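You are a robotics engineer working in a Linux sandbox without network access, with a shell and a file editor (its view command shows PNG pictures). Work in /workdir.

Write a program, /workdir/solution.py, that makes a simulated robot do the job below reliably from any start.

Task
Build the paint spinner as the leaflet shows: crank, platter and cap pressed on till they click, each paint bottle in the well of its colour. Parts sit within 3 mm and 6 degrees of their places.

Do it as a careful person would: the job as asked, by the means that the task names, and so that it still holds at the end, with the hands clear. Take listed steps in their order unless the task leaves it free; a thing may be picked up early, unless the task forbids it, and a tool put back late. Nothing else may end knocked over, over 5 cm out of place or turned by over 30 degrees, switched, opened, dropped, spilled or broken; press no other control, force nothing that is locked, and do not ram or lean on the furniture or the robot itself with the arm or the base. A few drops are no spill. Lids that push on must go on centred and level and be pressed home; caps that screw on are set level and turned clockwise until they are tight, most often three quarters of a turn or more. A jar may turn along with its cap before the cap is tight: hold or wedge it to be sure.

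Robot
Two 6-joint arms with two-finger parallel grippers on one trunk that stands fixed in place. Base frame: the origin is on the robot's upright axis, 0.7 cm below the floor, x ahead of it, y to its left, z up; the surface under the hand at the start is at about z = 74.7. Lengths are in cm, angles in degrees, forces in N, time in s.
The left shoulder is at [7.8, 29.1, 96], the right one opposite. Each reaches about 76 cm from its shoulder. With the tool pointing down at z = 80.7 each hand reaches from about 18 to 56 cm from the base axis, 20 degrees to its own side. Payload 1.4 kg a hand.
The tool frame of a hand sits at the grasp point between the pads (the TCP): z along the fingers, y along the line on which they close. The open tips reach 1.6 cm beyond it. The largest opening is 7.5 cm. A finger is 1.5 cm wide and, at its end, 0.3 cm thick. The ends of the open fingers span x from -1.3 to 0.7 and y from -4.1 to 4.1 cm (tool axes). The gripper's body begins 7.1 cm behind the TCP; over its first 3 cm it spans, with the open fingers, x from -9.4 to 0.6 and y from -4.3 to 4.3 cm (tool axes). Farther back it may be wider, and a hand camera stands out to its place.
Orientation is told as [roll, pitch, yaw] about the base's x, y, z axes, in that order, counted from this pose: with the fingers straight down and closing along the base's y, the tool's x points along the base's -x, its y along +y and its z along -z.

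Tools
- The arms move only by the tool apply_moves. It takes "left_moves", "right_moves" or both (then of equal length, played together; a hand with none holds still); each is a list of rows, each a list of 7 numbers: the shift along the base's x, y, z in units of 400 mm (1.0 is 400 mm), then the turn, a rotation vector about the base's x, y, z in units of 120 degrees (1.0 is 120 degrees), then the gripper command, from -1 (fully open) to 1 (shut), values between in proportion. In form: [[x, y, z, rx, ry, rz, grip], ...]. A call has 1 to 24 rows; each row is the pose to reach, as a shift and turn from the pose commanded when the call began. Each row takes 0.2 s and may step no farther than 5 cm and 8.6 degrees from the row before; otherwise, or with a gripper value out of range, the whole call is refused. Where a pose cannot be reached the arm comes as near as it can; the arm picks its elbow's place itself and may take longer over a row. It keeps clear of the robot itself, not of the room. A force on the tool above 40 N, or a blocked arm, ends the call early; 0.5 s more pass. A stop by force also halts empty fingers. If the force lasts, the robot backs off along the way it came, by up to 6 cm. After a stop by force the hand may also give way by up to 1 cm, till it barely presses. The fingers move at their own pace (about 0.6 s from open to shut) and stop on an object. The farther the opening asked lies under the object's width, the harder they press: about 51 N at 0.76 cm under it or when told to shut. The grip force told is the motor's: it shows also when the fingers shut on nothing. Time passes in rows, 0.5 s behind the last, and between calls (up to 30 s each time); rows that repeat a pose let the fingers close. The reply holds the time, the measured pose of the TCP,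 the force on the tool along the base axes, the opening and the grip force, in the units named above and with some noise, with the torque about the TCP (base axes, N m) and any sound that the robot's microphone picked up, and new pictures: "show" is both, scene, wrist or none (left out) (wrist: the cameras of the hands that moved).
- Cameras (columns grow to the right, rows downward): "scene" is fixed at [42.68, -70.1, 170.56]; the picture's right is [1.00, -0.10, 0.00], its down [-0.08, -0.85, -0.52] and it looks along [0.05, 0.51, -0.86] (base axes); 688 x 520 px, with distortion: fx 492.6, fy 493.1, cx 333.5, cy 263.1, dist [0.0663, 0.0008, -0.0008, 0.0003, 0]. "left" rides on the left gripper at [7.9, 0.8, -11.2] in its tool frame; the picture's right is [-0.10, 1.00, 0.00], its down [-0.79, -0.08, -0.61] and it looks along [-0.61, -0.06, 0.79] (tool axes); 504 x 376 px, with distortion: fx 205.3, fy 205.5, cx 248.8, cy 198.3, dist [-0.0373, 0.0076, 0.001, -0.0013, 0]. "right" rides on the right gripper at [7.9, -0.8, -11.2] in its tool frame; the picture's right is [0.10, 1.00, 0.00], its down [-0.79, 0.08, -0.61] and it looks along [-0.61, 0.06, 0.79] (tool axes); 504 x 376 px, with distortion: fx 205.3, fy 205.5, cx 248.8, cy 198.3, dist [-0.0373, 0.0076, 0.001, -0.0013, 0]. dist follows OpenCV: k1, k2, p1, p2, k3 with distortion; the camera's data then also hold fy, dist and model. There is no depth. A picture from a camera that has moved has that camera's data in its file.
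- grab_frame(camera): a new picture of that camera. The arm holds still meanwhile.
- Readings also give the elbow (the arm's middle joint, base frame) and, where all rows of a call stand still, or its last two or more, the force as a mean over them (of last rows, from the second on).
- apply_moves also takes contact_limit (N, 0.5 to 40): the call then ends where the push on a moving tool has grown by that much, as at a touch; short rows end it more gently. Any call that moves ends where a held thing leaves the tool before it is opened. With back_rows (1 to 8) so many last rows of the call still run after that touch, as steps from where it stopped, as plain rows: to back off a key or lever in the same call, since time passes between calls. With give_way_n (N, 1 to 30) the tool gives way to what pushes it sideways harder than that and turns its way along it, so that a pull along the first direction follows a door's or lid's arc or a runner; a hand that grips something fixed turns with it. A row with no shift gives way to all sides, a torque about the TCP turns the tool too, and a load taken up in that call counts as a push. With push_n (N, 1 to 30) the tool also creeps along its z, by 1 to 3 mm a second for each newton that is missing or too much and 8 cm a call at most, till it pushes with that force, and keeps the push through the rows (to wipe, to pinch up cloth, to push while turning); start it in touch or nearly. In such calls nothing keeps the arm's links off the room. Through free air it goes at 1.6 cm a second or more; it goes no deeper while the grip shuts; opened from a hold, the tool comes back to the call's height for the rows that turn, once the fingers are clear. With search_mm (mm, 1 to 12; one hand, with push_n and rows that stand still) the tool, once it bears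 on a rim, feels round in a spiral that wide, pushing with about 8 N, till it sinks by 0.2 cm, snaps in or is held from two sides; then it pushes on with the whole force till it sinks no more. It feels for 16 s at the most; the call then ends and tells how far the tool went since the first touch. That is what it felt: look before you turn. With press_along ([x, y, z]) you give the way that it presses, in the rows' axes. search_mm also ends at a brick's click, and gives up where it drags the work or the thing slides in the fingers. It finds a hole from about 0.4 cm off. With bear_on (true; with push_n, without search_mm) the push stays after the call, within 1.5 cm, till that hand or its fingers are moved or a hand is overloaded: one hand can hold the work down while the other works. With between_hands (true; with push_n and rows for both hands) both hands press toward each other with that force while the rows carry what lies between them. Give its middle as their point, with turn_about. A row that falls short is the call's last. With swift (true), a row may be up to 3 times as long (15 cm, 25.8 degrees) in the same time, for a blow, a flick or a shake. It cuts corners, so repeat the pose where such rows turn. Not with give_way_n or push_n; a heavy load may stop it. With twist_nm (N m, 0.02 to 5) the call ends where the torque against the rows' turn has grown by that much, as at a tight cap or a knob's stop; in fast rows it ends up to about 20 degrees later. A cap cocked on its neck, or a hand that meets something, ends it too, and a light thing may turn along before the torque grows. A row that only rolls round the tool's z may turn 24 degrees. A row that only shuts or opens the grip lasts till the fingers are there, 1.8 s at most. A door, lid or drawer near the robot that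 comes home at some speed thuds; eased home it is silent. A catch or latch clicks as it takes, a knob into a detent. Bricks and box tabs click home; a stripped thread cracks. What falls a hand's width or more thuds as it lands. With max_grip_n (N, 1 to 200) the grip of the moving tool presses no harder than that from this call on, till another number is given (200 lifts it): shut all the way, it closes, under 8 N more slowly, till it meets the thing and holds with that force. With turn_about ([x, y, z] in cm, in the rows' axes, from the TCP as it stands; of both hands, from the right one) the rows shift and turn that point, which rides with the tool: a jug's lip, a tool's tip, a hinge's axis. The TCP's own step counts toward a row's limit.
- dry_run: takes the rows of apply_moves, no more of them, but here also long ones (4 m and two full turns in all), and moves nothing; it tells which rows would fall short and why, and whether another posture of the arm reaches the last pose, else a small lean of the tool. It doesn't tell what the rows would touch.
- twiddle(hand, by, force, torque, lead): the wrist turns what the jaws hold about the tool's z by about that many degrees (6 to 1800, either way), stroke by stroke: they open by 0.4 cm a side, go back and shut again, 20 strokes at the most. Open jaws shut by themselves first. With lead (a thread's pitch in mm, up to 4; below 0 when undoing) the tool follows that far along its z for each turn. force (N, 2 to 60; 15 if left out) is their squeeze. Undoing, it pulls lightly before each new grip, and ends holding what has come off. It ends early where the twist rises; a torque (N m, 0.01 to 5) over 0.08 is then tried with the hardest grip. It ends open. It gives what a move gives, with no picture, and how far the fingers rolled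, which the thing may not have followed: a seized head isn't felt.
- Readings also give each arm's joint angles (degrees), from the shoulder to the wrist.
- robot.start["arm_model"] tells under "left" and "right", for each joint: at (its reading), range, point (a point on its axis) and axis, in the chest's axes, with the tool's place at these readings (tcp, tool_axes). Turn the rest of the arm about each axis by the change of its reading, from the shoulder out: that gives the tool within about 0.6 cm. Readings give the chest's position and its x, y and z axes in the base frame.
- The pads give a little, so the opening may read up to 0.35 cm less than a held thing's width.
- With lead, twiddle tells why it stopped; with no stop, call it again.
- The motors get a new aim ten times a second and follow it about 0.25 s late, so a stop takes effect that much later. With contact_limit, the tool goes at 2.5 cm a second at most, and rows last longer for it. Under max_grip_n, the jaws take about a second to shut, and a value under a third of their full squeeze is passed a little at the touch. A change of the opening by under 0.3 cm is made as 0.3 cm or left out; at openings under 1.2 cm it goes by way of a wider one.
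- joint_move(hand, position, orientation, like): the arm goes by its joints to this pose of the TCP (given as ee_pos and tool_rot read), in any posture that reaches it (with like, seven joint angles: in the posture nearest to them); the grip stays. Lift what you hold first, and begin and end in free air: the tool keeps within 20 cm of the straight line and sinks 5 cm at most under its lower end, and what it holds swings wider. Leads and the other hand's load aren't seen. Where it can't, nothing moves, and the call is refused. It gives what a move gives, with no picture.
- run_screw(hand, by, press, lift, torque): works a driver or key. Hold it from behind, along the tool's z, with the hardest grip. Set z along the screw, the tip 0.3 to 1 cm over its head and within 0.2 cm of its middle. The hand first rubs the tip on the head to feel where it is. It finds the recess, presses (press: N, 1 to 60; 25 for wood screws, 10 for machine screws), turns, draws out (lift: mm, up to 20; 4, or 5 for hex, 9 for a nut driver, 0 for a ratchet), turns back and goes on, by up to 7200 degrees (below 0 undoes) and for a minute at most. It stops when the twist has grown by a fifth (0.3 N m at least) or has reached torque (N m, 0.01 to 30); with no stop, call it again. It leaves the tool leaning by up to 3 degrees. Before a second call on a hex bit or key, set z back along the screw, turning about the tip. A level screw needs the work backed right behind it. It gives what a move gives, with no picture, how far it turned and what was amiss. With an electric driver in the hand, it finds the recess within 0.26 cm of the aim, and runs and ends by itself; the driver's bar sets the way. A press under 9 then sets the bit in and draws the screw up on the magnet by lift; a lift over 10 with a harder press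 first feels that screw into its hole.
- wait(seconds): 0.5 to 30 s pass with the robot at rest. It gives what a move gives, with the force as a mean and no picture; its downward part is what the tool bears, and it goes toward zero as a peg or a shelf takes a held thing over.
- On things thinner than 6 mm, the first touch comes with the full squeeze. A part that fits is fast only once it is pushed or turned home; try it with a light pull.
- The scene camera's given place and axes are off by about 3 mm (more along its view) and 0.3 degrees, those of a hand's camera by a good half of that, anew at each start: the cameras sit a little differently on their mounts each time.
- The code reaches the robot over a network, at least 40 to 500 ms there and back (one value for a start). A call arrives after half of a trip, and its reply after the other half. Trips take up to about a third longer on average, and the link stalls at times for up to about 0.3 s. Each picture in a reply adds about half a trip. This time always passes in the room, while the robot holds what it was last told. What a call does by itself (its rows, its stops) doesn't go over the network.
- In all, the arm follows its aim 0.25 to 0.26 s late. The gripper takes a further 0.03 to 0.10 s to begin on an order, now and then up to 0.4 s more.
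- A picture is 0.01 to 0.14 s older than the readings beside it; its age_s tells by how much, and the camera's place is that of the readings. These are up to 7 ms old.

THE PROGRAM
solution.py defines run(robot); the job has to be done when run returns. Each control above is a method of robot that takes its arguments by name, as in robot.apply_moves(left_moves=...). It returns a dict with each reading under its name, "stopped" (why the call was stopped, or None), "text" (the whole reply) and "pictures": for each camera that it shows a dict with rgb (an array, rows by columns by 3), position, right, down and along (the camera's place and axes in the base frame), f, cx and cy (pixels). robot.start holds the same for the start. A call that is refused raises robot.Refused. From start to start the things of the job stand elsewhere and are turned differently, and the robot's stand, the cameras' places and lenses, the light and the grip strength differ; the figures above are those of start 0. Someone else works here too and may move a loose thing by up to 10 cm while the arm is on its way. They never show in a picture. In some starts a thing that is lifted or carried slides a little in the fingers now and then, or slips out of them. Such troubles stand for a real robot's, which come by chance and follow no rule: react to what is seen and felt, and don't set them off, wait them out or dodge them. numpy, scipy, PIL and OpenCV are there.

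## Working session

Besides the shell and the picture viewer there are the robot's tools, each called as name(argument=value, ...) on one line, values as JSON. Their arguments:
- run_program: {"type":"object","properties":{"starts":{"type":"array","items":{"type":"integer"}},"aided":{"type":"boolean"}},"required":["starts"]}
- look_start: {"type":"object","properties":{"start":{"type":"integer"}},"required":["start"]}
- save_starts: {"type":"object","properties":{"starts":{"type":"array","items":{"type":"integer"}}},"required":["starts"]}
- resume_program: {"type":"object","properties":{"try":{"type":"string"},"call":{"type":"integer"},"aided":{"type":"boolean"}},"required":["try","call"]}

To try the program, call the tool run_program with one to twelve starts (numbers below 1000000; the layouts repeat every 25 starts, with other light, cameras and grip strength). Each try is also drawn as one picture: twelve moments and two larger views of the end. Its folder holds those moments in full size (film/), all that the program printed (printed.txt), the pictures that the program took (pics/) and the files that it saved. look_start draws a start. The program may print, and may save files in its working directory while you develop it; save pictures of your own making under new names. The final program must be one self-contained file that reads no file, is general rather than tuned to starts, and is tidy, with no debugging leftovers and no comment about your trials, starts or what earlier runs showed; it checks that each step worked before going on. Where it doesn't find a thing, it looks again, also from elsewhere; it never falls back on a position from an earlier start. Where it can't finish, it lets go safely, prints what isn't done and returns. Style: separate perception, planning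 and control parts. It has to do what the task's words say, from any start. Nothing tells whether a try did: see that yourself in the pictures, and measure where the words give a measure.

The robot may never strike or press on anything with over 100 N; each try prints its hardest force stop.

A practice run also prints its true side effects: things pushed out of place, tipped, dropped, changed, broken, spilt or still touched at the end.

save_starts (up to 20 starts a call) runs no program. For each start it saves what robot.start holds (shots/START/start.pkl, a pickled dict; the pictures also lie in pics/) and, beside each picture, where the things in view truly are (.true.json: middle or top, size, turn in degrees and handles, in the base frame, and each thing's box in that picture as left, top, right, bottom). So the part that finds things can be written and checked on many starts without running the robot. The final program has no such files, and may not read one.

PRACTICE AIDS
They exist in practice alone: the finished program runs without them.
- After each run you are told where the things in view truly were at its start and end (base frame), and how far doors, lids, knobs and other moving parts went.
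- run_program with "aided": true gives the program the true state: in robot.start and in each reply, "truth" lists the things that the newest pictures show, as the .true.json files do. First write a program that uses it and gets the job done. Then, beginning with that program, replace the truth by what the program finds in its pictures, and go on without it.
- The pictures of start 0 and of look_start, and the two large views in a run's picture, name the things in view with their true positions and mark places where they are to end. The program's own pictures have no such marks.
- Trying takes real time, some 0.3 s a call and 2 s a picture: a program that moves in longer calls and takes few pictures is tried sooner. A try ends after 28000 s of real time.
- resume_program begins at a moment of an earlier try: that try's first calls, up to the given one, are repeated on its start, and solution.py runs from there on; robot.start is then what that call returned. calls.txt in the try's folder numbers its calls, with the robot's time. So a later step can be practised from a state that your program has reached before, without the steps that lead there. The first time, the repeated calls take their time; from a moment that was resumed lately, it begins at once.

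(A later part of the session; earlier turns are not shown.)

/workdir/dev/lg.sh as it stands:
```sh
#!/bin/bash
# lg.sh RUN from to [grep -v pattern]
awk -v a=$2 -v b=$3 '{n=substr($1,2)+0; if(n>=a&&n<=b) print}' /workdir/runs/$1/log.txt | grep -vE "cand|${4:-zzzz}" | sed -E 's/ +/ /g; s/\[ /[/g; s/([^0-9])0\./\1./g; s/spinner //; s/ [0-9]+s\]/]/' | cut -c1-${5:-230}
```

```bash
cd /workdir && cat src/g_grasp.py; dev/lg.sh 013_start2 130 175
```

```text
# =====================================================================
# Planning: grips, and ways from where a part lies to its seat
# =====================================================================

class Grip:
    """A tool pose in a part's frame: the point lies between the pads, inset from the fingertips."""

    def __init__(self, point, width, lean, spin=0.0, tilt=0.0, inset=0.6, cost=0.0, room=1.8):
        rotation = tool_rotation(spin, lean, tilt)
        self.tool = pose(rotation, vec(*point) - rotation[:, 2] * (FINGER_TIP - inset))
        self.point, self.width, self.cost, self.opening = vec(*point), width, cost, width + room


class Job:
    """A part's seat on the base, how far above it the part begins to engage, and how to hold the part."""

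    squeeze = 200  # the most grip force, N
    room = 1.2  # how much the fingers open to let go
    standoff = 0.0  # how far the hand goes along its fingers to reach or leave the part
    lifted = laid = np.eye(4)  # how the part is tipped as it is taken and as it is laid down
    centred = True  # whether the grip is on the part's axis, so that it can be pushed in the grip
    snaps = False

    def __init__(self, seat, entry, grips, **traits):
        self.seat, self.entry, self.grips = pose(None, seat), entry, grips
        vars(self).update(traits)

    def hover(self, tools, lift):
        return pose(None, EZ * lift) @ tools @ pose(None, -EZ * self.standoff)


LEANS = (-45, -40, -20, -10, 0, 10, 18, 25, 30, 35, 40, 45, 50, 55, 60, 65, 70, 80, 90, 100, 110, 120, 130)


def shaft_grips(height, width, cost=0.0, **options):
    return [Grip((0, 0, height), width, lean, cost=cost + extra, room=room, **options)
            for lean in LEANS for room, extra in ((1.8, 0), (0.9, 2.5))]


def bridge_grips(x, inset, cost):
    return [Grip((x, 0, 0.28), 4.96, lean, spin, tilt, inset + abs(tilt) * 0.02, cost + (tilt / 8) ** 2)
            for lean in range(-20, 46, 5) for spin in (0, 180) for tilt in (-12, -6, 0, 6, 12)]


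def crank_grips():
    """Across the knob, to mount the crank, and on the faces of its hub, to move it on the table."""
    rooms = ((1.6, 0), (0.8, 2.5))
    knob = [Grip((KNOB_X, 0, 3.3), 1.6, lean, side + spin, inset=0.45, cost=extra + (spin / 25) ** 2, room=room)
            for lean in (-70, -60, -50, *LEANS[12:]) for side in (90, 270) for spin in (-30, -15, 0, 15, 30)
            for room, extra in rooms]
    hub = [Grip((0, 0, 0.98), 1.97, lean, 0, tilt, 0.5, extra, room)
           for lean in range(0, 360, 15) for tilt in (90, -90) for room, extra in rooms]
    return knob + hub


def on_axle(colour, height):
    return vec(AXLE_X[colour], AXLE_Y, height)


def tipped(angle, radius):
    """A pose with its +x side raised, hinged at a radius on its -x side."""
    return turned(np.eye(4), -EY * angle, -EX * radius)


JOBS = {
    "red gear": Job(on_axle("red", 2.1), 4.0, shaft_grips(3.0, 1.56) + shaft_grips(4.5, 1.56, 1.0) + shaft_grips(6.0, 1.16, 3.0)),
    "yellow gear": Job(on_axle("yellow", 2.1), 2.4, shaft_grips(2.05, 1.73)),
    "blue gear": Job(on_axle("blue", 2.1), 4.0, shaft_grips(2.6, 1.76) + shaft_grips(3.6, 1.76, 1.0) + shaft_grips(5.1, 1.15, 3.0)),
    BRIDGE: Job(vec(np.mean(POST_X), AXLE_Y, POST_TOP), 3.75,
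                bridge_grips(-1, 0.7, 0) + bridge_grips(8.5, 0.7, 3) + bridge_grips(-1, 0.2, 4), centred=False),
    CRANK: Job(on_axle("blue", 6.43), 1.5, crank_grips(), centred=False, snaps=True),
    GUARD: Job(on_axle("red", 5.55), 3.15,
               [Grip((0, side * 6.7, 3.0), 0.3, lean, 0, -side * 4.4, cost=((lean - 23) / 25) ** 2)
                for lean in range(0, 56, 5) for side in (1, -1)], centred=False),
    PLATTER: Job(on_axle("red", 7.43), 1.3, shaft_grips(2.9, 1.16), snaps=True),
    CARD: Job(on_axle("red", 9.23), 1.0,
              [Grip((4.2, 0, 0.07), 0.15, lean, side * 90, side * 90, 0.7, (lean / 20) ** 2, 5.3)
               for lean in (-30, -20, -10, 0, 10, 20) for side in (1, -1)],
              room=0.7, standoff=2.8, lifted=tipped(17, 1.5), laid=tipped(13.5, 5), centred=False),
    CAP: Job(on_axle("red", 9.38), 1.65, shaft_grips(1.4, 2.56), snaps=True),
    **{name: Job(vec(WELL_X[KINDS[name].colour], WELL_Y, DECK), 1.65,
                 shaft_grips(4.4, 3.02) + shaft_grips(6.4, 1.82, 2.0, inset=0.45), squeeze=20) for name in BOTTLES},
}
SPINS = np.arange(0, 360, 10)
HOVER, REGRIP_COST = 5.5, 3.0


def variants(name, place):
    """The poses that are all the same to a gripper."""
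    if not KINDS[name].round:
        return np.array([place])
    return np.array([place @ spun(heading(place[2, :2]) + spin) for spin in SPINS])


def shortfall(value, wanted):
    return np.clip(1 - value / wanted, 0, None) ** 2


def rate(scene, model, name, tools, lift, gaps):
    """The cost of tool poses at a part, with the fingers open by the gaps: infinite if out of reach or in collision."""
    job, cost = JOBS[name], np.full(tools.shape[:-2], np.inf)
    sane = (tools[..., 2, 2] < -0.15) & (abs(tools[..., 2, 1] ** 2 - 0.6) > 0.2)
    tools, gaps = tools[sane], np.broadcast_to(gaps, cost.shape)[sane]
    q, margin = model.joints_for(tools)
    margin = np.minimum(margin, model.joints_for(job.hover(tools, lift))[1] + 2)
    slant, level = np.degrees(np.arccos(np.clip(-tools[:, 2, 2], -1, 1))), tools[:, 2, 1] ** 2
    found = 4 * shortfall(margin, 16) + ((slant - 10) / 40) ** 2 + 10 * level * (1 - level)
    found += np.where(margin < 3, np.inf, 0.3 * (q[:, 5] / 90) ** 2 + 0.2 * (q[:, 4] / 45) ** 2)
    for gap in np.unique(gaps[np.isfinite(found)]):
        points = hand_points(gap)
        if job.standoff:
            points = np.concatenate([points, points - EZ * job.standoff])
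        for group, wanted, weight in ((points[:, 2] > -0.5, 0.6, 4), (points[:, 2] <= -0.5, 1.4, 6)):
            rows = np.isfinite(found) & (gaps == gap)
            room = clearance(scene, tools[rows], points[group], name)
            found[rows] += np.where(room < 0, np.inf, weight * shortfall(room, wanted))
    cost[sane] = found
    return cost


def free_spots(scene, name, area):
    """Level, empty places within the area of the kit where a part can be put down, the roomiest first."""
    radius, spots = KINDS[name].shape.radius + 0.5, []
    grid = np.moveaxis(np.mgrid[20:70, -62:63, 0:1][..., 0], 0, -1).astype(float)
    inside = cv2.fillConvexPoly(np.zeros(grid.shape[:2], np.uint8), np.int32(area[:, 0, ::-1] - grid[0, 0, 1::-1]), 1)
    for level in (scene.table, scene.table + BOARD_TOP):
        flat = inside * (abs(distances(scene, grid + EZ * (level + 0.7), name) - 0.7) < 0.25)
        room = cv2.distanceTransform(np.pad(flat, 1), cv2.DIST_L2, 5)[1:-1, 1:-1]
        spots += zip(np.minimum(room, radius + 3)[room > radius], grid[room > radius] + EZ * level)
    chosen = []
    for _, spot in sorted(spots, key=lambda entry: -entry[0]):
        if all(norm(spot - other) > 5 for other in chosen):
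            chosen.append(spot)
    return chosen[:40]


def rest_poses(name, spot):
    """The ways in which a part can be left at a spot."""
    kind, poses = KINDS[name], []
    for stance in kind.stances:
        middle = apply(stance, kind.shape.middle) * (1, 1, 0)
        upright = stance[2, 2] > 0.99
        if stance[2, 2] > -0.5 and not (upright and name == CRANK):
            spins = [0] if upright and kind.round else range(0, 360, 20)
            poses += [shifted(spun(spin) @ shifted(stance, -middle), spot) for spin in spins]
    return poses


class Transfer:
    """One carry: an arm takes the part at its source with a grip, for its seat or for a rest on the way."""

    def __init__(self, cost, model, grip, source, rest):
        self.cost, self.model, self.grip, self.source, self.rest = cost, model, grip, source, rest
        self.take = source @ grip.tool


class TransferPlanner:
    """Seeks the cheapest way for a part to its seat, with up to two changes of grip on the table."""

    def __init__(self, scene, models, name, area):
        self.scene, self.models, self.name, self.area = scene, models, name, area
        self.job, self.rests, self.at_rests = JOBS[name], None, None
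        self.grips = [grip for grip in self.job.grips
                      if KINDS[name].shape.distance(apply(grip.tool, hand_points(grip.opening))).min() > 0.1]
        self.tools = np.array([grip.tool for grip in self.grips])
        self.openings = [grip.opening for grip in self.grips]

    def _rate(self, poses, lift, gaps):
        """Costs by (arm, pose, grip)."""
        costs = [rate(self.scene, model, self.name, poses[:, None] @ self.tools, lift, gaps) for model in self.models]
        return np.array(costs) + [grip.cost / 2 for grip in self.grips]

    def _onward(self, costs):
        """From the costs of going straight to the seat, by (arm, grip), the least costs and the rests to go to."""
        if self.rests is None:
            self.rests = [rest for spot in free_spots(self.scene, self.name, self.area) for rest in rest_poses(self.name, spot)]
            self.at_rests = np.array([self._rate(variants(self.name, rest), HOVER, self.openings).min(1) for rest in self.rests])
        stops = np.full(costs.shape, -1)
        for _ in range(2 if self.rests else 0):
            via = self.at_rests + (self.at_rests + costs).min((1, 2), keepdims=True) + REGRIP_COST
            stops, costs = np.where(via.min(0) < costs, via.argmin(0), stops), np.minimum(costs, via.min(0))
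        return costs, stops

    def _sunk(self, place):
        """How deep errors of sight put the part into what it rests on."""
        return float(np.clip(-distances(self.scene, apply(place, KINDS[self.name].shape.points), *PARTS).min(), 0, 1))

    def plan(self, tool=None):
        """The first carry of the cheapest way, favouring the tool's present attitude; None if there is none."""
        place = self.scene.place(self.name)
        sources = variants(self.name, place) @ self.job.lifted
        at_source = self._rate(pose(None, EZ * self._sunk(place)) @ sources, 3.0, self.openings)
        if tool is not None:
            at_source -= np.einsum("pgij,ij->pg", (sources[:, None] @ self.tools)[..., :3, :3], tool[:3, :3]) > 2.98
        seats = variants(self.name, self.job.seat) if self.name != CRANK else self.job.seat @ [spun(spin) for spin in SPINS]
        leaving = [grip.width + self.job.room for grip in self.grips]
        onward = self._rate(self.scene.place(BASE) @ seats @ self.job.laid, self.job.entry + 1, leaving).min(1)
        taking, stops = at_source.min(1), np.full(onward.shape, -1)
        if (taking + onward).min() > taking.min() + onward.min() + REGRIP_COST:
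            onward, stops = self._onward(onward)
        best = np.unravel_index((taking + onward).argmin(), onward.shape)
        if not np.isfinite(taking[best] + onward[best]):
            return None
        arm, grip = best
        return Transfer(taking[best] + onward[best], self.models[arm], self.grips[grip],
                        sources[at_source[arm, :, grip].argmin()], self.rests[stops[best]] if stops[best] >= 0 else None)


def seat_poses(scene, name):
    """The poses on the base in which a part can be laid; a gear's teeth must fall between those of the gear before."""
    spins = [0] if name == BRIDGE else range(0, 360, 5)
    if name in GEARS[1:]:
        before = GEARS[GEARS.index(name) - 1]
        meshing = 180 + (180 - heading(scene.mounted[before][:3, 0]) * TEETH[before]) / TEETH[name]
        spins = meshing + np.arange(TEETH[name]) * KINDS[name].period
    return JOBS[name].seat @ [spun(spin) for spin in spins] @ JOBS[name].laid


def best_pose(scene, model, name, poses, held, width, lift):
    """The index of the pose that best suits a part as it sits in the hand; None if none is in reach."""
    cost = rate(scene, model, name, poses @ inv(held), lift, width + JOBS[name].room)
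    return int(cost.argmin()) if np.isfinite(cost.min()) else None


# =====================================================================
# Planning: work with the fingertips
# =====================================================================

def touch_poses(point, gap, tilts=(0,)):
    """Tool poses whose lowest fingertip corner is at a point."""
    return np.array([pose(tool_rotation(spin, lean, tilt), point) @ pose(None, -vec(0.5 * np.sign(lean), -np.sign(tilt) * (gap / 2 + 0.2), FINGER_TIP))
                     for spin in SPINS for tilt in tilts for lean in range(0, 56 if tilt == 0 else 21, 5)])


def best_touch(scene, models, name, tools, gap, shifts=(0,)):
    """The arm and the index of the tool pose that suit best at all the shifts; None if none is in reach."""
    above_tips = hand_points(gap)[hand_points(gap)[:, 2] < 0.5]
    local = inv(scene.place(name)) @ tools
    own = KINDS[name].shape.distance(above_tips @ np.swapaxes(local[:, :3, :3], 1, 2) + local[:, None, :3, 3]).min(1)
    costs = np.array([np.max([rate(scene, model, name, pose(None, shift) @ tools, 3.0, gap) for shift in shifts], axis=0)
                      for model in models]) + (8 * shortfall(own, 0.6) if len(shifts) == 1 else 0)
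    return np.unravel_index(costs.argmin(), costs.shape) if np.isfinite(costs.min()) else None


def drag_point(scene, name, inward):
    """Where a fingertip can press on a low thing to draw it inward, or None for a tall thing."""
    kind, place = KINDS[name], scene.place(name)
    point = apply(place, (0, 0, 1.0 if name == CRANK else kind.anchor[2]))
    if place[2, 2] > 0.9 and kind.round and kind.shape.radius > 3.3:
        point += inward * np.linalg.norm(kind.shape.points[:, :2], axis=1).max() * 0.6
    column = point + np.outer(np.arange(9, -3, -0.05), EZ)
    top = column[np.argmax(kind.shape.distance(apply(inv(place), column)) < 0.03)]
    return top if top[2] < scene.table + 4.2 and name != BRIDGE else None


def crank_sweep(scene, models):
    """The arm and the tool poses with which shut fingers push the crank's knob round to point along the base."""
    shape, goal = KINDS[CRANK].shape, scene.place(BASE) @ pose(None, scene.mounted[CRANK][:3, 3])
    now = heading(scene.mounted[CRANK][:3, 0])
    angles = np.arange(abs(now) + 90, 0, -1.0) * math.copysign(1, now)
    arc = np.array([apply(goal @ spun(angle), (KNOB_X, 0, 3.2)) for angle in angles])
    tools = touch_poses(arc[0], 0)
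    choice = best_touch(scene, models, CRANK, tools, 0, arc[20:-15:15] - arc[0])
    if choice is None:
        return None
    fingers = np.array([(x, side * np.interp(z, FINGER[:, 0], FINGER[:, 2]), z) for z in np.arange(FINGER_TIP, -1, -0.2)
                        for x in np.linspace(np.interp(z, FINGER[:, 0], FINGER[:, 1]), FINGER_EDGE, 12) for side in (1, 0, -1)])
    path = [pose(tools[choice[1], :3, :3], tools[choice[1], :3, 3] + spot - arc[0]) for spot in arc]

    def first_within(place, distance):
        for k, tool in enumerate(path):
            local = apply(inv(place) @ tool, fingers)
            if shape.distance(local[local[:, 2] < 4.05]).min() < distance:
                return k
        return len(path) - 1

    first, last = first_within(scene.place(CRANK), 0.7), first_within(goal, 0.0)
    return choice[0], path[first:last:8] + [path[last]]
[130] fit#48 base base .83 248 sd [.01 .02 .01 .09 .06 .06] err [.04 -.29 .5 ] tilt .1/0 yaw -.4
[130] fit#49 track blue gear .92 161 sd [.03 .02 .03 .19 .24 .13] err [.08 -.29 .31] tilt .2/0 yaw -.1
[130] ON BASE [5.46 2.56 2.07] .13 151.93 TRUE blue gear [5.48 2.49 2.1 ] tilt 0 yaw 27 base [53.2, -1.2] -93.0
[130] ===== gear bridge
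[130] plan gear bridge right 2.30 slant 35.70 [-11. 45. 90. 49. 35. 103.] [-1. . .28] 6.76 None
[133] fit#50 track gear bridge .99 150 sd [.01 .02 .02 .09 .59 .06] err [-.36 -.21 .08] tilt .6/0 yaw .1
[133] fit#51 lost orange crank .59 27 sd [.19 .42 .18 4.47 1.59 3.24] err [-.39 -.32 .06] tilt 88.5/89 yaw -4.8
[133] fit#52 lost purple cap .00 0 sd [.06 .58 .1 4.38 4.27 7.82] err [-.48 -.28 -.6 ] tilt 3.3/0 yaw -.0
[133] plan gear bridge right 1.54 slant 39.69 [-11. 49. 85. 54. 39. 103.] [-1. . .28] 6.76 None
[136] . r 5 [-.04 .06 -2.74] {'contact_limit': 7} F [-.1, .2, 1.8] gap 6.79 .00 
[137] . r 5 [.02 -. -1.81] {'contact_limit': 7} F [.1, .3, 2.0] gap 6.79 .00 
[138] . r 3 [. . .] {'max_grip_n': 200} F [2.9, -.6, 3.9] gap 4.91 52.30 
[141] fit#53 held gear bridge .93 187 sd [.01 .01 .03 .4 .07 .33] err [-.38 -.27 .25] tilt .3/1 yaw -.3
[141] held change [-.05 -. -.06] [.26 .14 .03]
[143] fit#54 held gear bridge .95 186 sd [.01 .01 .02 .44 .07 .37] err [.04 -.22 .46] tilt .7/1 yaw -.2
[143] held change [.01 .02 -.01] [.55 .13 -.5 ]
[143] fit#55 base base .98 55 sd [.08 .08 .08 .34 .26 .32] err [-. -.09 .45] tilt .3/0 yaw .0
[146] fit#56 held gear bridge .94 191 sd [.01 .01 .02 .28 .07 .23] err [.02 -.21 .38] tilt .8/1 yaw -.3
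[146] held change [-.01 -. .03] [-.4 .01 .33]
[146] fit#57 base base .93 148 sd [.05 .02 .02 .1 .22 .08] err [.03 -.22 .47] tilt .6/0 yaw -.2
[150] hover [. .03 4.05]
[151] . r 22 [. .04 -4.6 ] {'contact_limit': 5} F [5.5, 3.2, -1.1] gap 4.91 53.10 stopped in row 3 (right hand): the force on the tool changed by as muc 
[151] touch [.03 .01 3.91]
[152] fit#58 held gear bridge .95 188 sd [.01 .01 .03 .51 .07 .43] err [.07 -.22 .56] tilt .6/1 yaw -.3
[152] held change [.01 -. -. ] [-.02 .08 .04]
[152] fit#59 base base .91 156 sd [.04 .02 .02 .09 .18 .08] err [.17 -.25 .61] tilt .5/0 yaw -.3
[152] seen [-.01 -.11 3.76] TRUE gear bridge [.87 2.55 8.6 ] tilt 1 yaw 0 base [53.2, -1.2] -93.0
[155] fit#60 held gear bridge .95 186 sd [.01 .01 .02 .45 .07 .38] err [.07 -.29 .49] tilt .5/0 yaw -.3
[155] held change [-. . -.] [.2 . -.16]
[155] fit#61 base base .93 148 sd [.05 .02 .02 .1 .21 .08] err [.11 -.3 .55] tilt .5/0 yaw -.3
[160] hover [-.07 .06 4.24]
[161] . r 22 [.03 .01 -4.7 ] {'contact_limit': 5} F [-3.2, -1.0, -1.7] gap 4.91 52.60 stopped in row 4 (right hand): the force on the tool changed by as muc 
[161] touch [.02 -.05 3.78]
[162] fit#62 held gear bridge .95 189 sd [.01 .01 .03 .45 .07 .38] err [-.02 -.21 .42] tilt .8/1 yaw -.2
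[162] held change [. -. -.01] [-.22 .01 .18]
[162] fit#63 base base .89 159 sd [.04 .02 .02 .09 .18 .08] err [.07 -.26 .52] tilt .6/0 yaw -.3
[162] seen [.07 -.02 3.82] TRUE gear bridge [.96 2.65 8.6 ] tilt 1 yaw 0 base [53.2, -1.2] -93.0
[166] fit#64 held gear bridge .95 190 sd [.01 .01 .02 .39 .06 .33] err [-.07 -.13 .32] tilt .7/1 yaw -.4
[166] held change [-. .01 . ] [.12 .04 -.13]
[166] fit#65 base base .94 143 sd [.05 .03 .02 .09 .23 .08] err [-.04 -.23 .44] tilt .6/0 yaw -.1
[169] hover [-. .05 4.1 ]
[170] . r 22 [.02 .05 -4.63] {'contact_limit': 5} F [-3.1, -1.4, -.9] gap 4.91 52.70 stopped in row 4 (right hand): the force on the tool changed by as muc 
[170] touch [.03 .01 3.84]
[171] fit#66 held gear bridge .94 189 sd [.01 .01 .03 .48 .07 .41] err [-.08 -. .46] tilt 1.2/1 yaw -.3
[171] held change [-. -.01 .01] [-.32 .02 .3 ]
[171] fit#67 base base .91 159 sd [.04 .02 .02 .09 .18 .08] err [-.02 -.1 .51] tilt .6/0 yaw -.0
[171] seen [.15 . 3.76] TRUE gear bridge [1.06 2.66 8.5 ] tilt 1 yaw 0 base [53.2, -1.2] -93.0
[175] fit#68 held gear bridge .94 191 sd [.01 .01 .03 .42 .07 .35] err [-.03 -.03 .47] tilt .4/1 yaw .0
[175] held change [-. .01 -.01] [.25 .01 -.22]
[175] fit#69 base base .95 146 sd [.05 .03 .02 .1 .23 .08] err [.01 -.06 .56] tilt .4/0 yaw .0
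```

```bash
cd /workdir && cat src/c_model.py
```

```text
# =====================================================================
# The kit and the hand (a thing's frame is at its bottom centre, z up)
# =====================================================================

BASE, BRIDGE, CRANK, GUARD = "spinner base", "gear bridge", "orange crank", "splash guard"
PLATTER, CARD, CAP = "black platter", "round card", "purple cap"
GEARS = ("red gear", "yellow gear", "blue gear")
BOTTLES = ("blue paint bottle", "yellow paint bottle", "red paint bottle")
BOARDS = {"gear board": (BRIDGE, vec(0, -0.5, 0)), "bowl board": (CARD, vec(6.8, -6, 0))}
PARTS = (*GEARS, BRIDGE, CRANK, GUARD, PLATTER, CARD, CAP, *BOTTLES)

DECK, BOARD_TOP = 2.0, 0.8
AXLE_Y, WELL_Y = 2.52, -6.2
AXLE_X = {"red": -6.0, "yellow": -1.445, "blue": 5.5}
AXLE_TOP = {"red": 6.1, "yellow": 4.5, "blue": 6.1}
WELL_X = {"red": 1.0, "yellow": 6.0, "blue": 11.0}
POST_X, POST_TOP = (-10.0, 11.62), 4.98
TEETH = {"red gear": 10, "yellow gear": 20, "blue gear": 26}
COLLAR_X, KNOB_X = -6.83, 2.92


def base_shape():
    solids = [("wood", loft([ring(oblong(13.985 - cut, 8.968 - cut, corner=1.41 - cut), z)
                             for cut, z in ((0.1, 0.23), (0, 0.33), (0, DECK - 0.095), (0.095, DECK))]))]
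    for colour, x in AXLE_X.items():
        solids += [("steel", rod(0.295, DECK, AXLE_TOP[colour], (x, AXLE_Y), 0.08, 12)),
                   ("brass", rod(0.647, DECK, DECK + 0.1, (x, AXLE_Y), count=12)),
                   (colour, tube(1.632, 1.932, DECK, DECK + 1.62, (WELL_X[colour], WELL_Y), 32))]
    for x in POST_X:
        solids += [("wood", prism(oblong(0.76, 1.95, (x, AXLE_Y)), DECK, POST_TOP)),
                   ("steel", rod(0.3, POST_TOP, POST_TOP + 0.7, (x, AXLE_Y), 0.1, 12))]
    return Shape(*solids)


def board_shape(half_x, pegs, blocks=()):
    return Shape(("wood", prism(oblong(half_x, 14), 0, BOARD_TOP)),
                 *[("wood", rod(radius, BOARD_TOP, top, (x, y), count=10)) for x, y, radius, top in pegs],
                 *[("wood", prism(oblong(a, b, (x, y)), BOARD_TOP, top)) for x, y, a, b, top in blocks])


def gear_shape(colour, flank, *shaft):
    return Shape((colour, prism(toothed(TEETH[colour + " gear"], flank), 0, 0.91)),
                 *[(colour, solid) for solid in shaft])


def bridge_shape():
    cuts, holes = (-12.2, -9, 0, 8, 12.2), ((-10.81, 0.443), (COLLAR_X, 0.972), (4.68, 0.972), (10.81, 0.443))
    collar = lathe([(0.972, 0.57), (1.4, 0.57), (1.4, 1.57), (1.2, 1.8), (0.972, 1.8)], (COLLAR_X, 0))
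    return Shape(*[("green", holed_plate(cuts[k], cuts[k + 1], 2.48, 0.57, *hole)) for k, hole in enumerate(holes)],
                 ("green", collar))


def crank_shape():
    return Shape(("orange", rod(1.094, 0, 1.97)),
                 ("orange", prism(oblong(KNOB_X / 2 + 0.79, 0.79, (KNOB_X / 2, 0), 0.78), 1.48, 1.93)),
                 ("orange", lathe([(0, 1.93), (0.708, 1.93), (0.838, 3.97), (0.493, 4.6), (0, 4.6)], (KNOB_X, 0))))


def guard_shape():
    return Shape(("white", tube(1.44, 6.4, 0, 0.3, count=48)),
                 ("white", lathe([(6.2, 0), (6.4, 0), (6.62, 0.33), (6.95, 4.6), (6.68, 4.6)], count=48)))


def platter_shape():
    return Shape(("black", rod(1.0, 0, 1.5)), ("black", rod(5.2, 1.5, 1.8, count=48)),
                 ("black", rod(0.58, 1.8, 3.6, bevel=0.1)))


def bottle_shape(colour):
    return Shape((colour, lathe([(0, 0), (1.4, 0), (1.51, 0.15), (1.51, 1.92), (0, 1.92)])),
                 ("white", rod(1.51, 1.92, 4.15)),
                 (colour, lathe([(0, 4.15), (1.51, 4.15), (1.51, 5.08), (0.83, 5.86), (0, 5.86)])),
                 ("white", rod(0.91, 5.86, 6.8)),
                 ("white", lathe([(0, 6.8), (0.43, 6.8), (0.19, 8.4), (0, 8.4)], count=12)))


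class Kind:
    """A thing's shape, its telling colour, the turn that maps it on itself, and the ways it can rest."""

    def __init__(self, shape, colour, period, *tipped):
        self.shape, self.colour, self.period = shape, colour, period
        self.round = period < 90
        self.anchor = shape.points[shape.colours == COLOUR_INDEX[colour]].mean(0)
        self.stances = [pose(rot(turn), -EZ * (shape.points @ rot(turn)[2]).min()) for turn in (EZ * 0, *tipped)]


KINDS = {
    BASE: Kind(base_shape(), "yellow", 360),
    "red gear": Kind(gear_shape("red", [(1.124, 0.243), (1.5, 0.202), (1.772, 0.078)],
                                rod(0.78, 0.91, 5.33), rod(0.58, 5.33, 6.6, bevel=0.1)), "red", 36, EY * 102),
    "yellow gear": Kind(gear_shape("yellow", [(2.619, 0.258), (3.0, 0.204), (3.27, 0.077)],
                                   rod(0.865, 0.91, 2.67)), "yellow", 18, EY * 144, EY * 180),
    "blue gear": Kind(gear_shape("blue", [(3.534, 0.259), (3.9, 0.2), (4.18, 0.086)],
                                 rod(0.878, 0.91, 4.33), rod(0.576, 4.33, 5.81, bevel=0.1)), "blue", 360 / 26, EY * 126),
    BRIDGE: Kind(bridge_shape(), "green", 360),
    CRANK: Kind(crank_shape(), "orange", 360, EX * 90, EX * -90),
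    GUARD: Kind(guard_shape(), "white", 0),
    PLATTER: Kind(platter_shape(), "black", 0),
    CARD: Kind(Shape(("white", tube(0.955, 5.0, 0, 0.145, count=48))), "white", 0),
    CAP: Kind(Shape(("purple", lathe([(0, 0), (1.365, 0), (1.202, 2.3), (0.893, 2.7), (0, 2.7)]))),
              "purple", 0, EY * 94, EY * 180),
    **{name: Kind(bottle_shape(name.split()[0]), name.split()[0], 0, EY * 90) for name in BOTTLES},
    "gear board": Kind(board_shape(13, [(-8.5, 9.5, 0.3, 2.2), (-1.3, 9, 0.3, 2.2), (7.3, 8.5, 0.3, 2.2), (-10, -9, 0.5, 1.8)],
                                   [(-6.9, -9, 0.5, 1, 2.2), (-9, -0.5, 1, 2, 2.0), (9, -0.5, 1, 2, 2.0)]), "wood", 360),
    "bowl board": Kind(board_shape(13.5, [(-6, -8, 0.5, 1.8), (6.8, 6.5, 0.5, 1.8), (6.8, -6, 1.5, 3.0), (6.8, -6, 0.45, 4.0)]),
                       "wood", 360),
}

# How high above the table a thing's foot is first sought, and how unsure that is.
RESTING_HEIGHT = {BASE: (0.0, 0.8), BRIDGE: (2.0, 0.8), CARD: (3.0, 1.0), **{board: (0.0, 0.2) for board in BOARDS}}

# A finger's cross sections from root to tip: z, x of the slanted edge, thickness, relief of the inner face.
FINGER = np.array([(-7, -9.4, 2.6, 0.3), (-5.5, -9.4, 2.45, 0.27), (-4, -6.5, 1.93, 0.21), (-2, -4.2, 1.12, 0.14),
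                   (-1, -2.94, 0.712, 0.1), (0.3, -1.9, 0.506, 0.05), (1.6, -0.5, 0.274, 0.0)])
FINGER_EDGE, FINGER_TIP, FULL_OPENING = 0.6, 1.6, 7.5


def fingers_shape(gap):
    def section(side, z, slant, thickness, relief):
        edge = FINGER_EDGE + relief / 6
        return ring(oblong((edge - slant) / 2, (thickness - relief) / 2,
                           ((edge + slant) / 2, side * (gap + thickness + relief) / 2)), z)

    return Shape(*[("black", loft([section(side, *row) for row in FINGER])) for side in (1, -1)])


PALM = Shape(("black", prism(oblong(5, 3.9, (-4.4, 0)), -14, -6.1)))


def hand_points(gap):
    """Points on the fingers, the gripper's body, the wrist and the camera, in the tool frame."""
    points = []
    for z in (1.6, 0.8, 0, -1, -2, -3.2, -4.4, -5.5):
        slant, thickness = (np.interp(z, FINGER[:, 0], FINGER[:, k]) for k in (1, 2))
        across = np.linspace(slant, FINGER_EDGE, math.ceil((FINGER_EDGE - slant) / 1.6) + 1)
        points += [(x, side * (gap / 2 + thickness), z) for x in across for side in (1, -1)]
        points += [(x, side * gap / 2, z) for x in (slant, FINGER_EDGE) for side in (1, -1)]
    points += [(x, y, z) for x in np.linspace(-9.4, 0.6, 5) for y in np.linspace(-4.3, 4.3, 5) for z in (-6.2, -8, -10)
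               if z > -7 or abs(y) > 4 or abs(x + 4.4) > 4]
    points += [(x - 4.4, y, z) for x, y in circle(8) * 3.2 for z in (-13, -17, -21, -26)]
    points += [(x, y, z) for x in (7.0, 10.2) for y in (-2.1, 0, 2.1) for z in (-10.5, -13.6)]
    points += [(x, 0, -12) for x in (2.5, 4.5)]
    return np.array(points, float)
```

```bash
cd /workdir && dev/lg.sh 013_start2 176 237 "fit#|held change" 200; ls runs/013_start2 | grep -v "^fit"; grep -n -m3 -A6 "^151\|^ *151" runs/013_start2/calls.txt | cut -c1-600
```

```text
[180] hover [-.1 -.02 4.01]
[181] . r 22 [.05 .04 -4.58] {'contact_limit': 5} F [-6.0, -3.0, -.7] gap 4.91 52.10 stopped in row 4 (right hand): the force on the tool changed by as muc 
[181] touch [-.17 -.1 3.85]
[182] seen [-.21 .05 4.03] TRUE gear bridge [.66 2.64 8.9 ] tilt 0 yaw 0 base [53.2, -1.2] -93.0
[191] hover [-. -.02 4.26]
[192] . r 22 [.04 .02 -4.71] {'contact_limit': 5} F [-7.8, -2.7, -.8] gap 4.91 52.60 stopped in row 3 (right hand): the force on the tool changed by as muc 
[192] touch [-. -.1 4.02]
[193] seen [-.04 -.01 4.21] TRUE gear bridge [.76 2.64 9.1 ] tilt 1 yaw 0 base [53.2, -1.2] -93.0
[199] hover [.06 -.03 4.1 ]
[200] . r 22 [.04 .03 -4.63] {'contact_limit': 5} F [-5.1, -1.8, -.3] gap 4.91 52.40 stopped in row 3 (right hand): the force on the tool changed by as muc 
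[200] touch [.12 .11 4.13]
[201] seen [.02 -.06 4.1 ] TRUE gear bridge [.87 2.55 8.9 ] tilt 1 yaw 0 base [53.2, -1.2] -93.0
[208] hover [-.06 .16 4.32]
[209] . r 22 [-.03 . -4.74] {'contact_limit': 5} F [2.3, 1.7, -1.1] gap 4.91 52.40 stopped in row 3 (right hand): the force on the tool changed by as muc 
[209] touch [.07 .03 4.01]
[210] seen [.01 -.01 3.91] TRUE gear bridge [.86 2.65 8.7 ] tilt 1 yaw 0 base [53.2, -1.2] -93.0
[217] hover [. -.02 4.02]
[218] . r 22 [.05 .04 -4.59] {'contact_limit': 5} F [6.5, 2.8, -2.1] gap 4.91 52.70 stopped in row 3 (right hand): the force on the tool changed by as muc 
[218] touch [.08 -.06 3.82]
[219] seen [.03 -.12 3.68] TRUE gear bridge [.97 2.45 8.4 ] tilt 1 yaw 0 base [53.2, -1.2] -93.0
[227] hover [.04 -.05 3.79]
[228] . r 21 [.1 .06 -4.44] {'contact_limit': 5} F [-3.6, -.9, -2.1] gap 4.91 52.60 stopped in row 4 (right hand): the force on the tool changed by as muc 
[228] touch [.09 -.04 3.53]
[229] seen [.08 -.09 3.58] TRUE gear bridge [.97 2.55 8.4 ] tilt 1 yaw 0 base [53.2, -1.2] -93.0
[235] hover [-.05 .11 3.91]
[236] . r 21 [.02 .05 -4.44] {'contact_limit': 5} F [-4.2, -.9, -.7] gap 4.91 52.60 stopped in row 3 (right hand): the force on the tool changed by as muc 
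[236] touch [-.08 .05 3.65]
[237] seen [-. .19 3.74] TRUE gear bridge [.85 2.85 8.5 ] tilt 1 yaw 0 base [53.2, -1.2] -93.0
[237] TROUBLE the gear bridge does not go onto its seat
calls.txt
cp1016.pkl
cp103.pkl
cp1093.pkl
cp1151.pkl
cp1175.pkl
cp1209.pkl
cp130.pkl
cp46.pkl
cp72.pkl
cp760.pkl
cp816.pkl
cp980.pkl
film
film.png
log.txt
pics
printed.txt
solution.py
survey.pkl
151:151 270.7 s apply_moves
152-152 270.9 s grab_frame
153-153 271.9 s apply_moves
154-154 272.8 s apply_moves
155-155 273.0 s grab_frame
156-156 274.1 s apply_moves
157-157 275.0 s apply_moves
```

```bash
cd /workdir; grep -rhoE "the force on the tool changed by as much[^\"]{0,400}" runs/*/printed.txt runs/*/log.txt 2>/dev/null | sort | uniq -c | sort -rn | head -3; grep -rhoiE ".{0,100}(click|thud|microphone|heard).{0,120}" runs/*/printed.txt runs/*/log.txt | grep -v "does not click" | head; cat runs/013_start2/printed.txt | head
```

```text
     25 the force on the tool changed by as much 
[1005 1221s]   . l 12 [0. 0. 0.] {'push_n': 30} F [-8.6, 4.9, 28.1] gap 1.10 53.40  {'heard': 'snap'}
[1114 1413s]   . l 12 [0. 0. 0.] {'push_n': 30} F [-9.3, 4.6, 28.2] gap 2.57 52.80  {'heard': 'snap'}
```

```bash
cd /workdir && dev/lg.sh 013_start2 760 816 "held change|base base" 210 | tail -42
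```

```text
[770] . r 3 [. . .] {'max_grip_n': 200} F [-2.1, -1.1, 1.3] gap 1.93 53.20 
[772] fit#323 held orange crank .94 78 sd [.05 .01 .09 .55 .72 .28] err [-.26 .02 .27] tilt 89.2/90 yaw -.1
[775] . r 9 [.03 -.09 -1.74] {'contact_limit': 4} F [.7, -.4, 2.5] gap 1.93 53.30 stopped in row 9 (right hand): the force on the tool changed by as muc 
[776] . r 1 [.09 .02 -.27] {'contact_limit': 4} F [2.6, -1.2, 1.9] gap 1.93 52.60 stopped in row 1 (right hand): the force on the tool changed by as muc 
[778] plan orange crank right 2.36 slant 29.87 [-28. 39. 115. 31. 29. -79.] [2.92 . 3.3 ] 3.20 None
[781] fit#324 track orange crank .97 98 sd [.01 .01 .09 1.36 2.82 .28] err [-.64 -.28 .01] tilt 89.4/89 yaw .1
[781] fit#325 track gear board .98 145 sd [.02 .02 .02 .09 .11 .06] err [-.64 -.35 -.18] tilt 1.4/0 yaw -.0
[781] plan orange crank right 1.67 slant 29.47 [-27. 40. 114. 33. 29. -79.] [2.92 . 3.3 ] 3.20 None
[784] . r 5 [.01 -.03 -2.86] {'contact_limit': 7} F [-.3, .2, 1.5] gap 3.22 .00 
[785] . r 5 [.01 -.01 -1.81] {'contact_limit': 7} F [-.8, .5, 1.2] gap 3.22 .00 
[786] . r 3 [. . .] {'max_grip_n': 200} F [-1.6, .2, 1.5] gap 1.57 53.10 
[788] fit#326 held orange crank .98 96 sd [.04 .02 .07 1.49 .55 .73] err [-.5 -.11 .11] tilt 91.1/89 yaw -.6
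[791] fit#327 held orange crank .91 98 sd [.03 .02 .06 1.35 .61 .69] err [.03 -.21 .31] tilt 1.8/2 yaw 4.5
[791] fit#328 base base .94 94 sd [.03 .03 .02 .12 .06 .2 ] err [-.02 -.15 .49] tilt .2/0 yaw -.6
[793] fit#329 held orange crank .93 99 sd [.03 .02 .06 1.36 .61 .68] err [-.06 -.1 .38] tilt .5/3 yaw 4.9
[793] fit#330 base base .89 118 sd [.01 .02 .01 .07 .05 .13] err [-.08 -.13 .55] tilt .3/0 yaw -.5
[794] hover [.05 .02 1.83]
[795] . r 13 [-. .04 -2.39] {'contact_limit': 5} F [.8, .1, .3] gap 1.57 52.90 stopped in row 12 (right hand): the force on the tool changed by as mu 
[795] touch [-.01 .18 .32]
[796] fit#331 held orange crank .90 97 sd [.03 .02 .06 1.36 .63 .72] err [-.05 -.22 .44] tilt 3.0/3 yaw 2.5
[796] fit#332 base base .84 190 sd [.01 .01 .01 .05 .05 .07] err [-.04 -.19 .57] tilt .3/0 yaw -.5
[796] seen [-.06 .14 .33] TRUE orange crank [4.3 1.93 6.6 ] tilt 3 yaw -156 base [53.2, -1.2] -93.0
[799] fit#333 base base .93 54 sd [.21 .29 .12 .29 .17 .51] err [.06 -.11 .55] tilt .0/0 yaw -.7
[799] fit#334 track orange crank .97 100 sd [.05 .03 .02 .39 .62 1.13] err [.11 -.17 .4 ] tilt 1.4/0 yaw -4.4
[799] ON BASE [5.54 2.59 6.62] 1.40 -157.63 TRUE orange crank [4.3 1.93 6.6 ] tilt 0 yaw -154 base [53.2, -1.2] -93.0
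[802] fit#335 base base .91 128 sd [.06 .06 .03 .15 .14 .13] err [.18 -.47 .49] tilt .4/0 yaw -.1
[802] fit#336 track orange crank .99 92 sd [.06 .02 .07 .5 .63 .53] err [.25 -.36 .23] tilt .7/0 yaw -1.5
[802] ON BASE [5.4 2.52 6.54] .74 -155.40 TRUE orange crank [4.3 1.93 6.6 ] tilt 0 yaw -154 base [53.2, -1.2] -93.0
[805] . r 5 [.09 .05 -2.61] {'contact_limit': 7} F [-1.6, -.5, 1.1] gap .00 40.90 
[806] . r 24 [-2.92 -4.93 -.04] {'contact_limit': 15} F [-4.7, -.8, -.1] gap .00 41.00 
[807] . r 1 [.08 -.07 -. ] {'contact_limit': 15} F [-3.7, -1.0, .2] gap .00 40.90 
[810] fit#337 base base .87 247 sd [.03 .02 .02 .07 .1 .06] err [.11 -.36 .41] tilt .2/0 yaw -.3
[810] fit#338 lost orange crank .33 94 sd [.15 .1 .11 2.01 2.81 4.52] err [-.13 2.11 .09] tilt 2.1/0 yaw -135.6
[812] fit#339 base base .87 277 sd [.04 .03 .03 .1 .13 .06] err [-.02 -.16 .38] tilt .1/0 yaw .1
[812] fit#340 lost orange crank .33 90 sd [.21 .1 .2 1.9 3.45 3.49] err [-.29 2.25 .17] tilt 1.1/0 yaw -137.1
[814] fit#341 base base .88 298 sd [.04 .04 .03 .13 .15 .07] err [.09 -.36 .44] tilt .1/0 yaw -.2
[814] fit#342 lost orange crank .27 95 sd [.07 .18 .17 3.69 2.16 3.34] err [-.33 2.02 .14] tilt .9/0 yaw -130.2
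[816] fit#343 base base .89 227 sd [.03 .03 .02 .09 .12 .07] err [-.03 -.28 .43] tilt .3/0 yaw .0
[816] fit#344 lost orange crank .38 82 sd [.17 .1 .15 1.99 3.41 3.38] err [-.18 2.16 .08] tilt 1.6/0 yaw -139.6
[816] TROUBLE the crank is not on its shaft
[816] ===== splash guard
[816] plan splash guard left .28 slant 20.96 [5. 62. 53. 43. 4. -5.] [. -6.7 3. ] 2.10 None
```

```bash
cd /workdir && dev/lg.sh 013_start2 996 1040 "held change|base base" 200; dev/lg.sh 013_start2 1108 1125 "held change|base base" 200
```

```text
[996] fit#428 held black platter .71 126 sd [.02 .01 .04 .76 .19 1.26] err [.21 -.26 .14] tilt .4/0 yaw -.0
[996] fit#429 base base .93 214 sd [.03 .02 .03 .1 .17 .08] err [.13 -.22 .52] tilt .2/0 yaw -.1
[998] hover [-.11 -.01 1.67]
[999] . l 12 [. -.05 -2.19] {'contact_limit': 5} F [.7, -.4, .2] gap 1.10 52.90 stopped in row 4 (left hand): the force on the tool changed by as much 
[999] touch [-.09 -.08 1.17]
[1000] fit#430 held black platter .70 136 sd [.01 .01 .03 .74 .17 1.18] err [-.36 .62 .93] tilt 2.4/0 yaw -.0
[1000] fit#431 base base .92 226 sd [.03 .02 .03 .1 .17 .08] err [.15 -.26 .56] tilt .2/0 yaw -.2
[1000] seen [-1. -.87 1.82] TRUE black platter [-6.13 2.28 8.7 ] tilt 0 yaw -86 base [53.2, -1.2] -93.0
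[1001] . l 2 [. . .] {'push_n': 8, 'search_mm': 4} F [-.8, 1.2, 9.0] gap 1.10 53.00 {'the left tool went since the first touch': '[.0, -.04, -.02]'}
[1001] pushed to [55.7 4.57 86.06]
[1002] . l 6 [. . .] {'push_n': 1} F [2.6, -1.1, 4.9] gap 1.10 52.90 
[1003] . l 6 [. . .] {'push_n': 1} F [.3, .2, 3.3] gap 1.10 52.90 
[1003] eased to [55.64 4.54 86.19]
[1004] fit#432 held black platter .63 81 sd [.02 .03 .03 .9 .17 1.43] err [-.41 .39 .6 ] tilt 1.8/0 yaw -.0
[1004] fit#433 base base .93 214 sd [.03 .02 .03 .1 .15 .08] err [.07 -.33 .49] tilt .1/0 yaw -.2
[1004] seen [-.71 -.63 .47] TRUE black platter [-6.04 2.49 7.6 ] tilt 0 yaw -88 base [53.2, -1.2] -93.0
[1005] . l 12 [. . .] {'push_n': 30} F [-8.6, 4.9, 28.1] gap 1.10 53.40 {'heard': 'snap'}
[1005] pushed to [55.57 4.57 84.95]
[1006] . l 6 [. . .] {'push_n': 1} F [-3.1, 1.9, 1.8] gap 1.10 52.80 
[1006] eased to [55.73 4.52 86.01]
[1010] fit#434 base base .93 178 sd [.04 .03 .03 .12 .16 .07] err [.06 -.33 .44] tilt .2/0 yaw -.2
[1010] fit#435 lost black platter .60 115 sd [.04 .03 .06 .36 .27 2.2 ] err [-.09 .09 .44] tilt 2.1/0 yaw -.0
[1012] fit#436 base base .95 239 sd [.04 .03 .04 .13 .17 .07] err [.1 -.39 .58] tilt .2/0 yaw -.3
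[1012] fit#437 lost black platter .61 111 sd [.04 .03 .05 .36 .26 2.36] err [-.2 .19 .74] tilt 3.0/0 yaw -.0
[1014] fit#438 base base .73 48 sd [.09 .1 .03 .25 .19 .21] err [.13 -.36 .56] tilt .5/0 yaw -.5
[1014] fit#439 base base .75 48 sd [.09 .1 .03 .24 .2 .22] err [.13 -.36 .55] tilt .4/0 yaw -.4
[1016] fit#440 base base .93 164 sd [.07 .04 .02 .16 .24 .08] err [.31 -.28 .66] tilt .2/0 yaw -.3
[1016] fit#441 lost black platter .60 85 sd [.04 .05 .06 .48 .32 2.82] err [.15 -.02 .32] tilt 1.9/0 yaw .0
[1016] TROUBLE the black platter is not on its seat
[1016] ===== round card
[1016] plan round card right 7.65 slant 72.78 [59. 66. 90. -48. -12. 88.] [4.2 . .07] 5.45 None
[1020] fit#442 track round card .97 140 sd [.03 .06 .04 .18 .16 2.19] err [.15 -.15 1.19] tilt 1.1/0 yaw -.0
[1020] fit#443 track bowl board .98 166 sd [.02 .04 .04 .09 .08 .08] err [.18 -.05 1.18] tilt 1.2/0 yaw -.4
[1020] plan round card right 6.80 slant 73.37 [60. 65. 90. -48. -12. 87.] [4.2 . .07] 5.45 None
[1022] . r 7 [.01 .24 -4.56] {'contact_limit': 7} F [-1.1, -1.0, 2.0] gap 5.51 .10 
[1023] . r 5 [1.83 1.95 -.77] {'contact_limit': 7} F [-2.2, -2.2, 1.7] gap 5.51 .00 
[1026] . r 3 [. . .] {'max_grip_n': 200} F [-.3, -1.0, .2] gap .05 53.10 
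[1028] fit#444 held round card .84 81 sd [.2 .02 .24 .13 2.72 .17] err [-.11 -.17 1.25] tilt 16.7/17 yaw .0
[1030] fit#445 held round card .85 80 sd [.2 .02 .24 .13 2.69 .17] err [-.13 -.22 .75] tilt 14.3/14 yaw .0
[1030] fit#446 base base .91 190 sd [.05 .04 .02 .16 .18 .12] err [-.03 -.15 .68] tilt .5/0 yaw -.2
[1032] fit#447 held round card .87 46 sd [.2 .02 .24 .16 2.69 .15] err [-.26 -.14 .65] tilt 13.2/13 yaw -.0
[1032] fit#448 base base .89 206 sd [.04 .03 .01 .13 .16 .11] err [-.1 -.12 .61] tilt .7/0 yaw -.3
[1033] hover [-. -.02 1.43]
[1034] . r 9 [-. .02 -1.45] {'contact_limit': 5} F [-.5, -.5, -.4] gap .05 52.80 stopped in row 9 (right hand): the force on the tool changed by as muc 
[1034] touch [-.19 .01 .6 ]
[1035] fit#449 held round card .73 15 sd [.22 .04 .24 .52 3.92 1.06] err [-.49 -.02 .78] tilt 12.1/13 yaw .0
[1035] fit#450 held round card .92 25 sd [.6 .04 .82 .29 9.5 .67] err [-1.09 .49 .98] tilt 9.3/13 yaw -.0
[1035] TROUBLE the round card is not seen in the hand
[1038] . r 9 [.01 .06 -1.68] {'contact_limit': 4} F [.6, .2, .2] gap .05 53.10 stopped in row 9 (right hand): the force on the tool changed by as muc 
[1039] . r 5 [-.07 -.07 -.4 ] {'contact_limit': 4} F [1.4, 3.7, -3.0] gap .05 52.60 stopped in row 5 (right hand): the force on the tool changed by as muc 
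[1109] hover [-.06 .03 2.06]
[1110] . l 14 [-.01 -.04 -2.56] {'contact_limit': 5} F [4.8, -3.0, .4] gap 2.57 52.80 stopped in row 3 (left hand): the force on the tool changed by as much 
[1110] touch [-.07 -.06 1.87]
[1111] fit#485 held purple cap .91 126 sd [.04 .01 .06 1.29 1.23 1.87] err [-.01 -.2 .56] tilt .5/1 yaw .0
[1111] fit#486 base base .95 213 sd [.03 .02 .03 .1 .16 .07] err [.1 -.3 .61] tilt .1/0 yaw -.2
[1111] seen [-.04 -.05 1.8 ] TRUE purple cap [-5.94 2.59 11.1 ] tilt 1 yaw -114 base [53.2, -1.2] -93.0
[1112] . l 2 [. . .] {'push_n': 8, 'search_mm': 4} F [-2.6, .9, 1.6] gap 2.57 53.00 stopped in row 2 (left hand): it sank and bears again, or is held from {'the left tool went since the first touch': 
[1112] pushed to [55.68 4.65 86.84]
[1112] eased to [55.68 4.65 86.84]
[1113] fit#487 held purple cap .96 125 sd [.04 .01 .06 1.28 1.22 1.85] err [.02 -.14 .41] tilt .5/1 yaw -.0
[1113] fit#488 base base .92 220 sd [.03 .02 .02 .1 .14 .07] err [.16 -.21 .49] tilt .1/0 yaw -.1
[1113] seen [. -.07 .16] TRUE purple cap [-5.94 2.59 9.4 ] tilt 1 yaw -114 base [53.2, -1.2] -93.0
[1114] . l 12 [. . .] {'push_n': 30} F [-9.3, 4.6, 28.2] gap 2.57 52.80 {'heard': 'snap'}
[1114] pushed to [55.56 4.67 85.6 ]
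[1115] . l 6 [. . .] {'push_n': 1} F [-5.5, 2.4, 1.6] gap 2.57 52.60 
[1115] eased to [55.69 4.64 86.65]
[1118] fit#489 base base .95 191 sd [.04 .03 .03 .11 .16 .06] err [.17 -.24 .56] tilt .0/0 yaw -.1
[1118] fit#490 track purple cap .93 150 sd [.06 .04 .06 1.09 1.76 3.24] err [-.13 -. .74] tilt .4/0 yaw -.0
[1118] ON BASE [-6.17 2.17 9.7 ] .44 63.59 TRUE purple cap [-5.94 2.49 9.3 ] tilt 0 yaw -114 base [53.2, -1.2] -93.0
[1121] fit#491 base base .92 195 sd [.04 .03 .03 .12 .15 .06] err [.2 -.17 .48] tilt .1/0 yaw -.0
[1121] fit#492 track purple cap .95 150 sd [.08 .05 .09 1.11 1.68 3.12] err [-.1 .07 .65] tilt .4/0 yaw -.0
[1121] ON BASE [-6.17 2.18 9.69] .44 61.88 TRUE purple cap [-5.94 2.49 9.3 ] tilt 0 yaw -114 base [53.2, -1.2] -93.0
[1123] . l 3 [. . .] {'max_grip_n': 200} F [-5.1, 3.0, -.5] gap .00 41.00 
```

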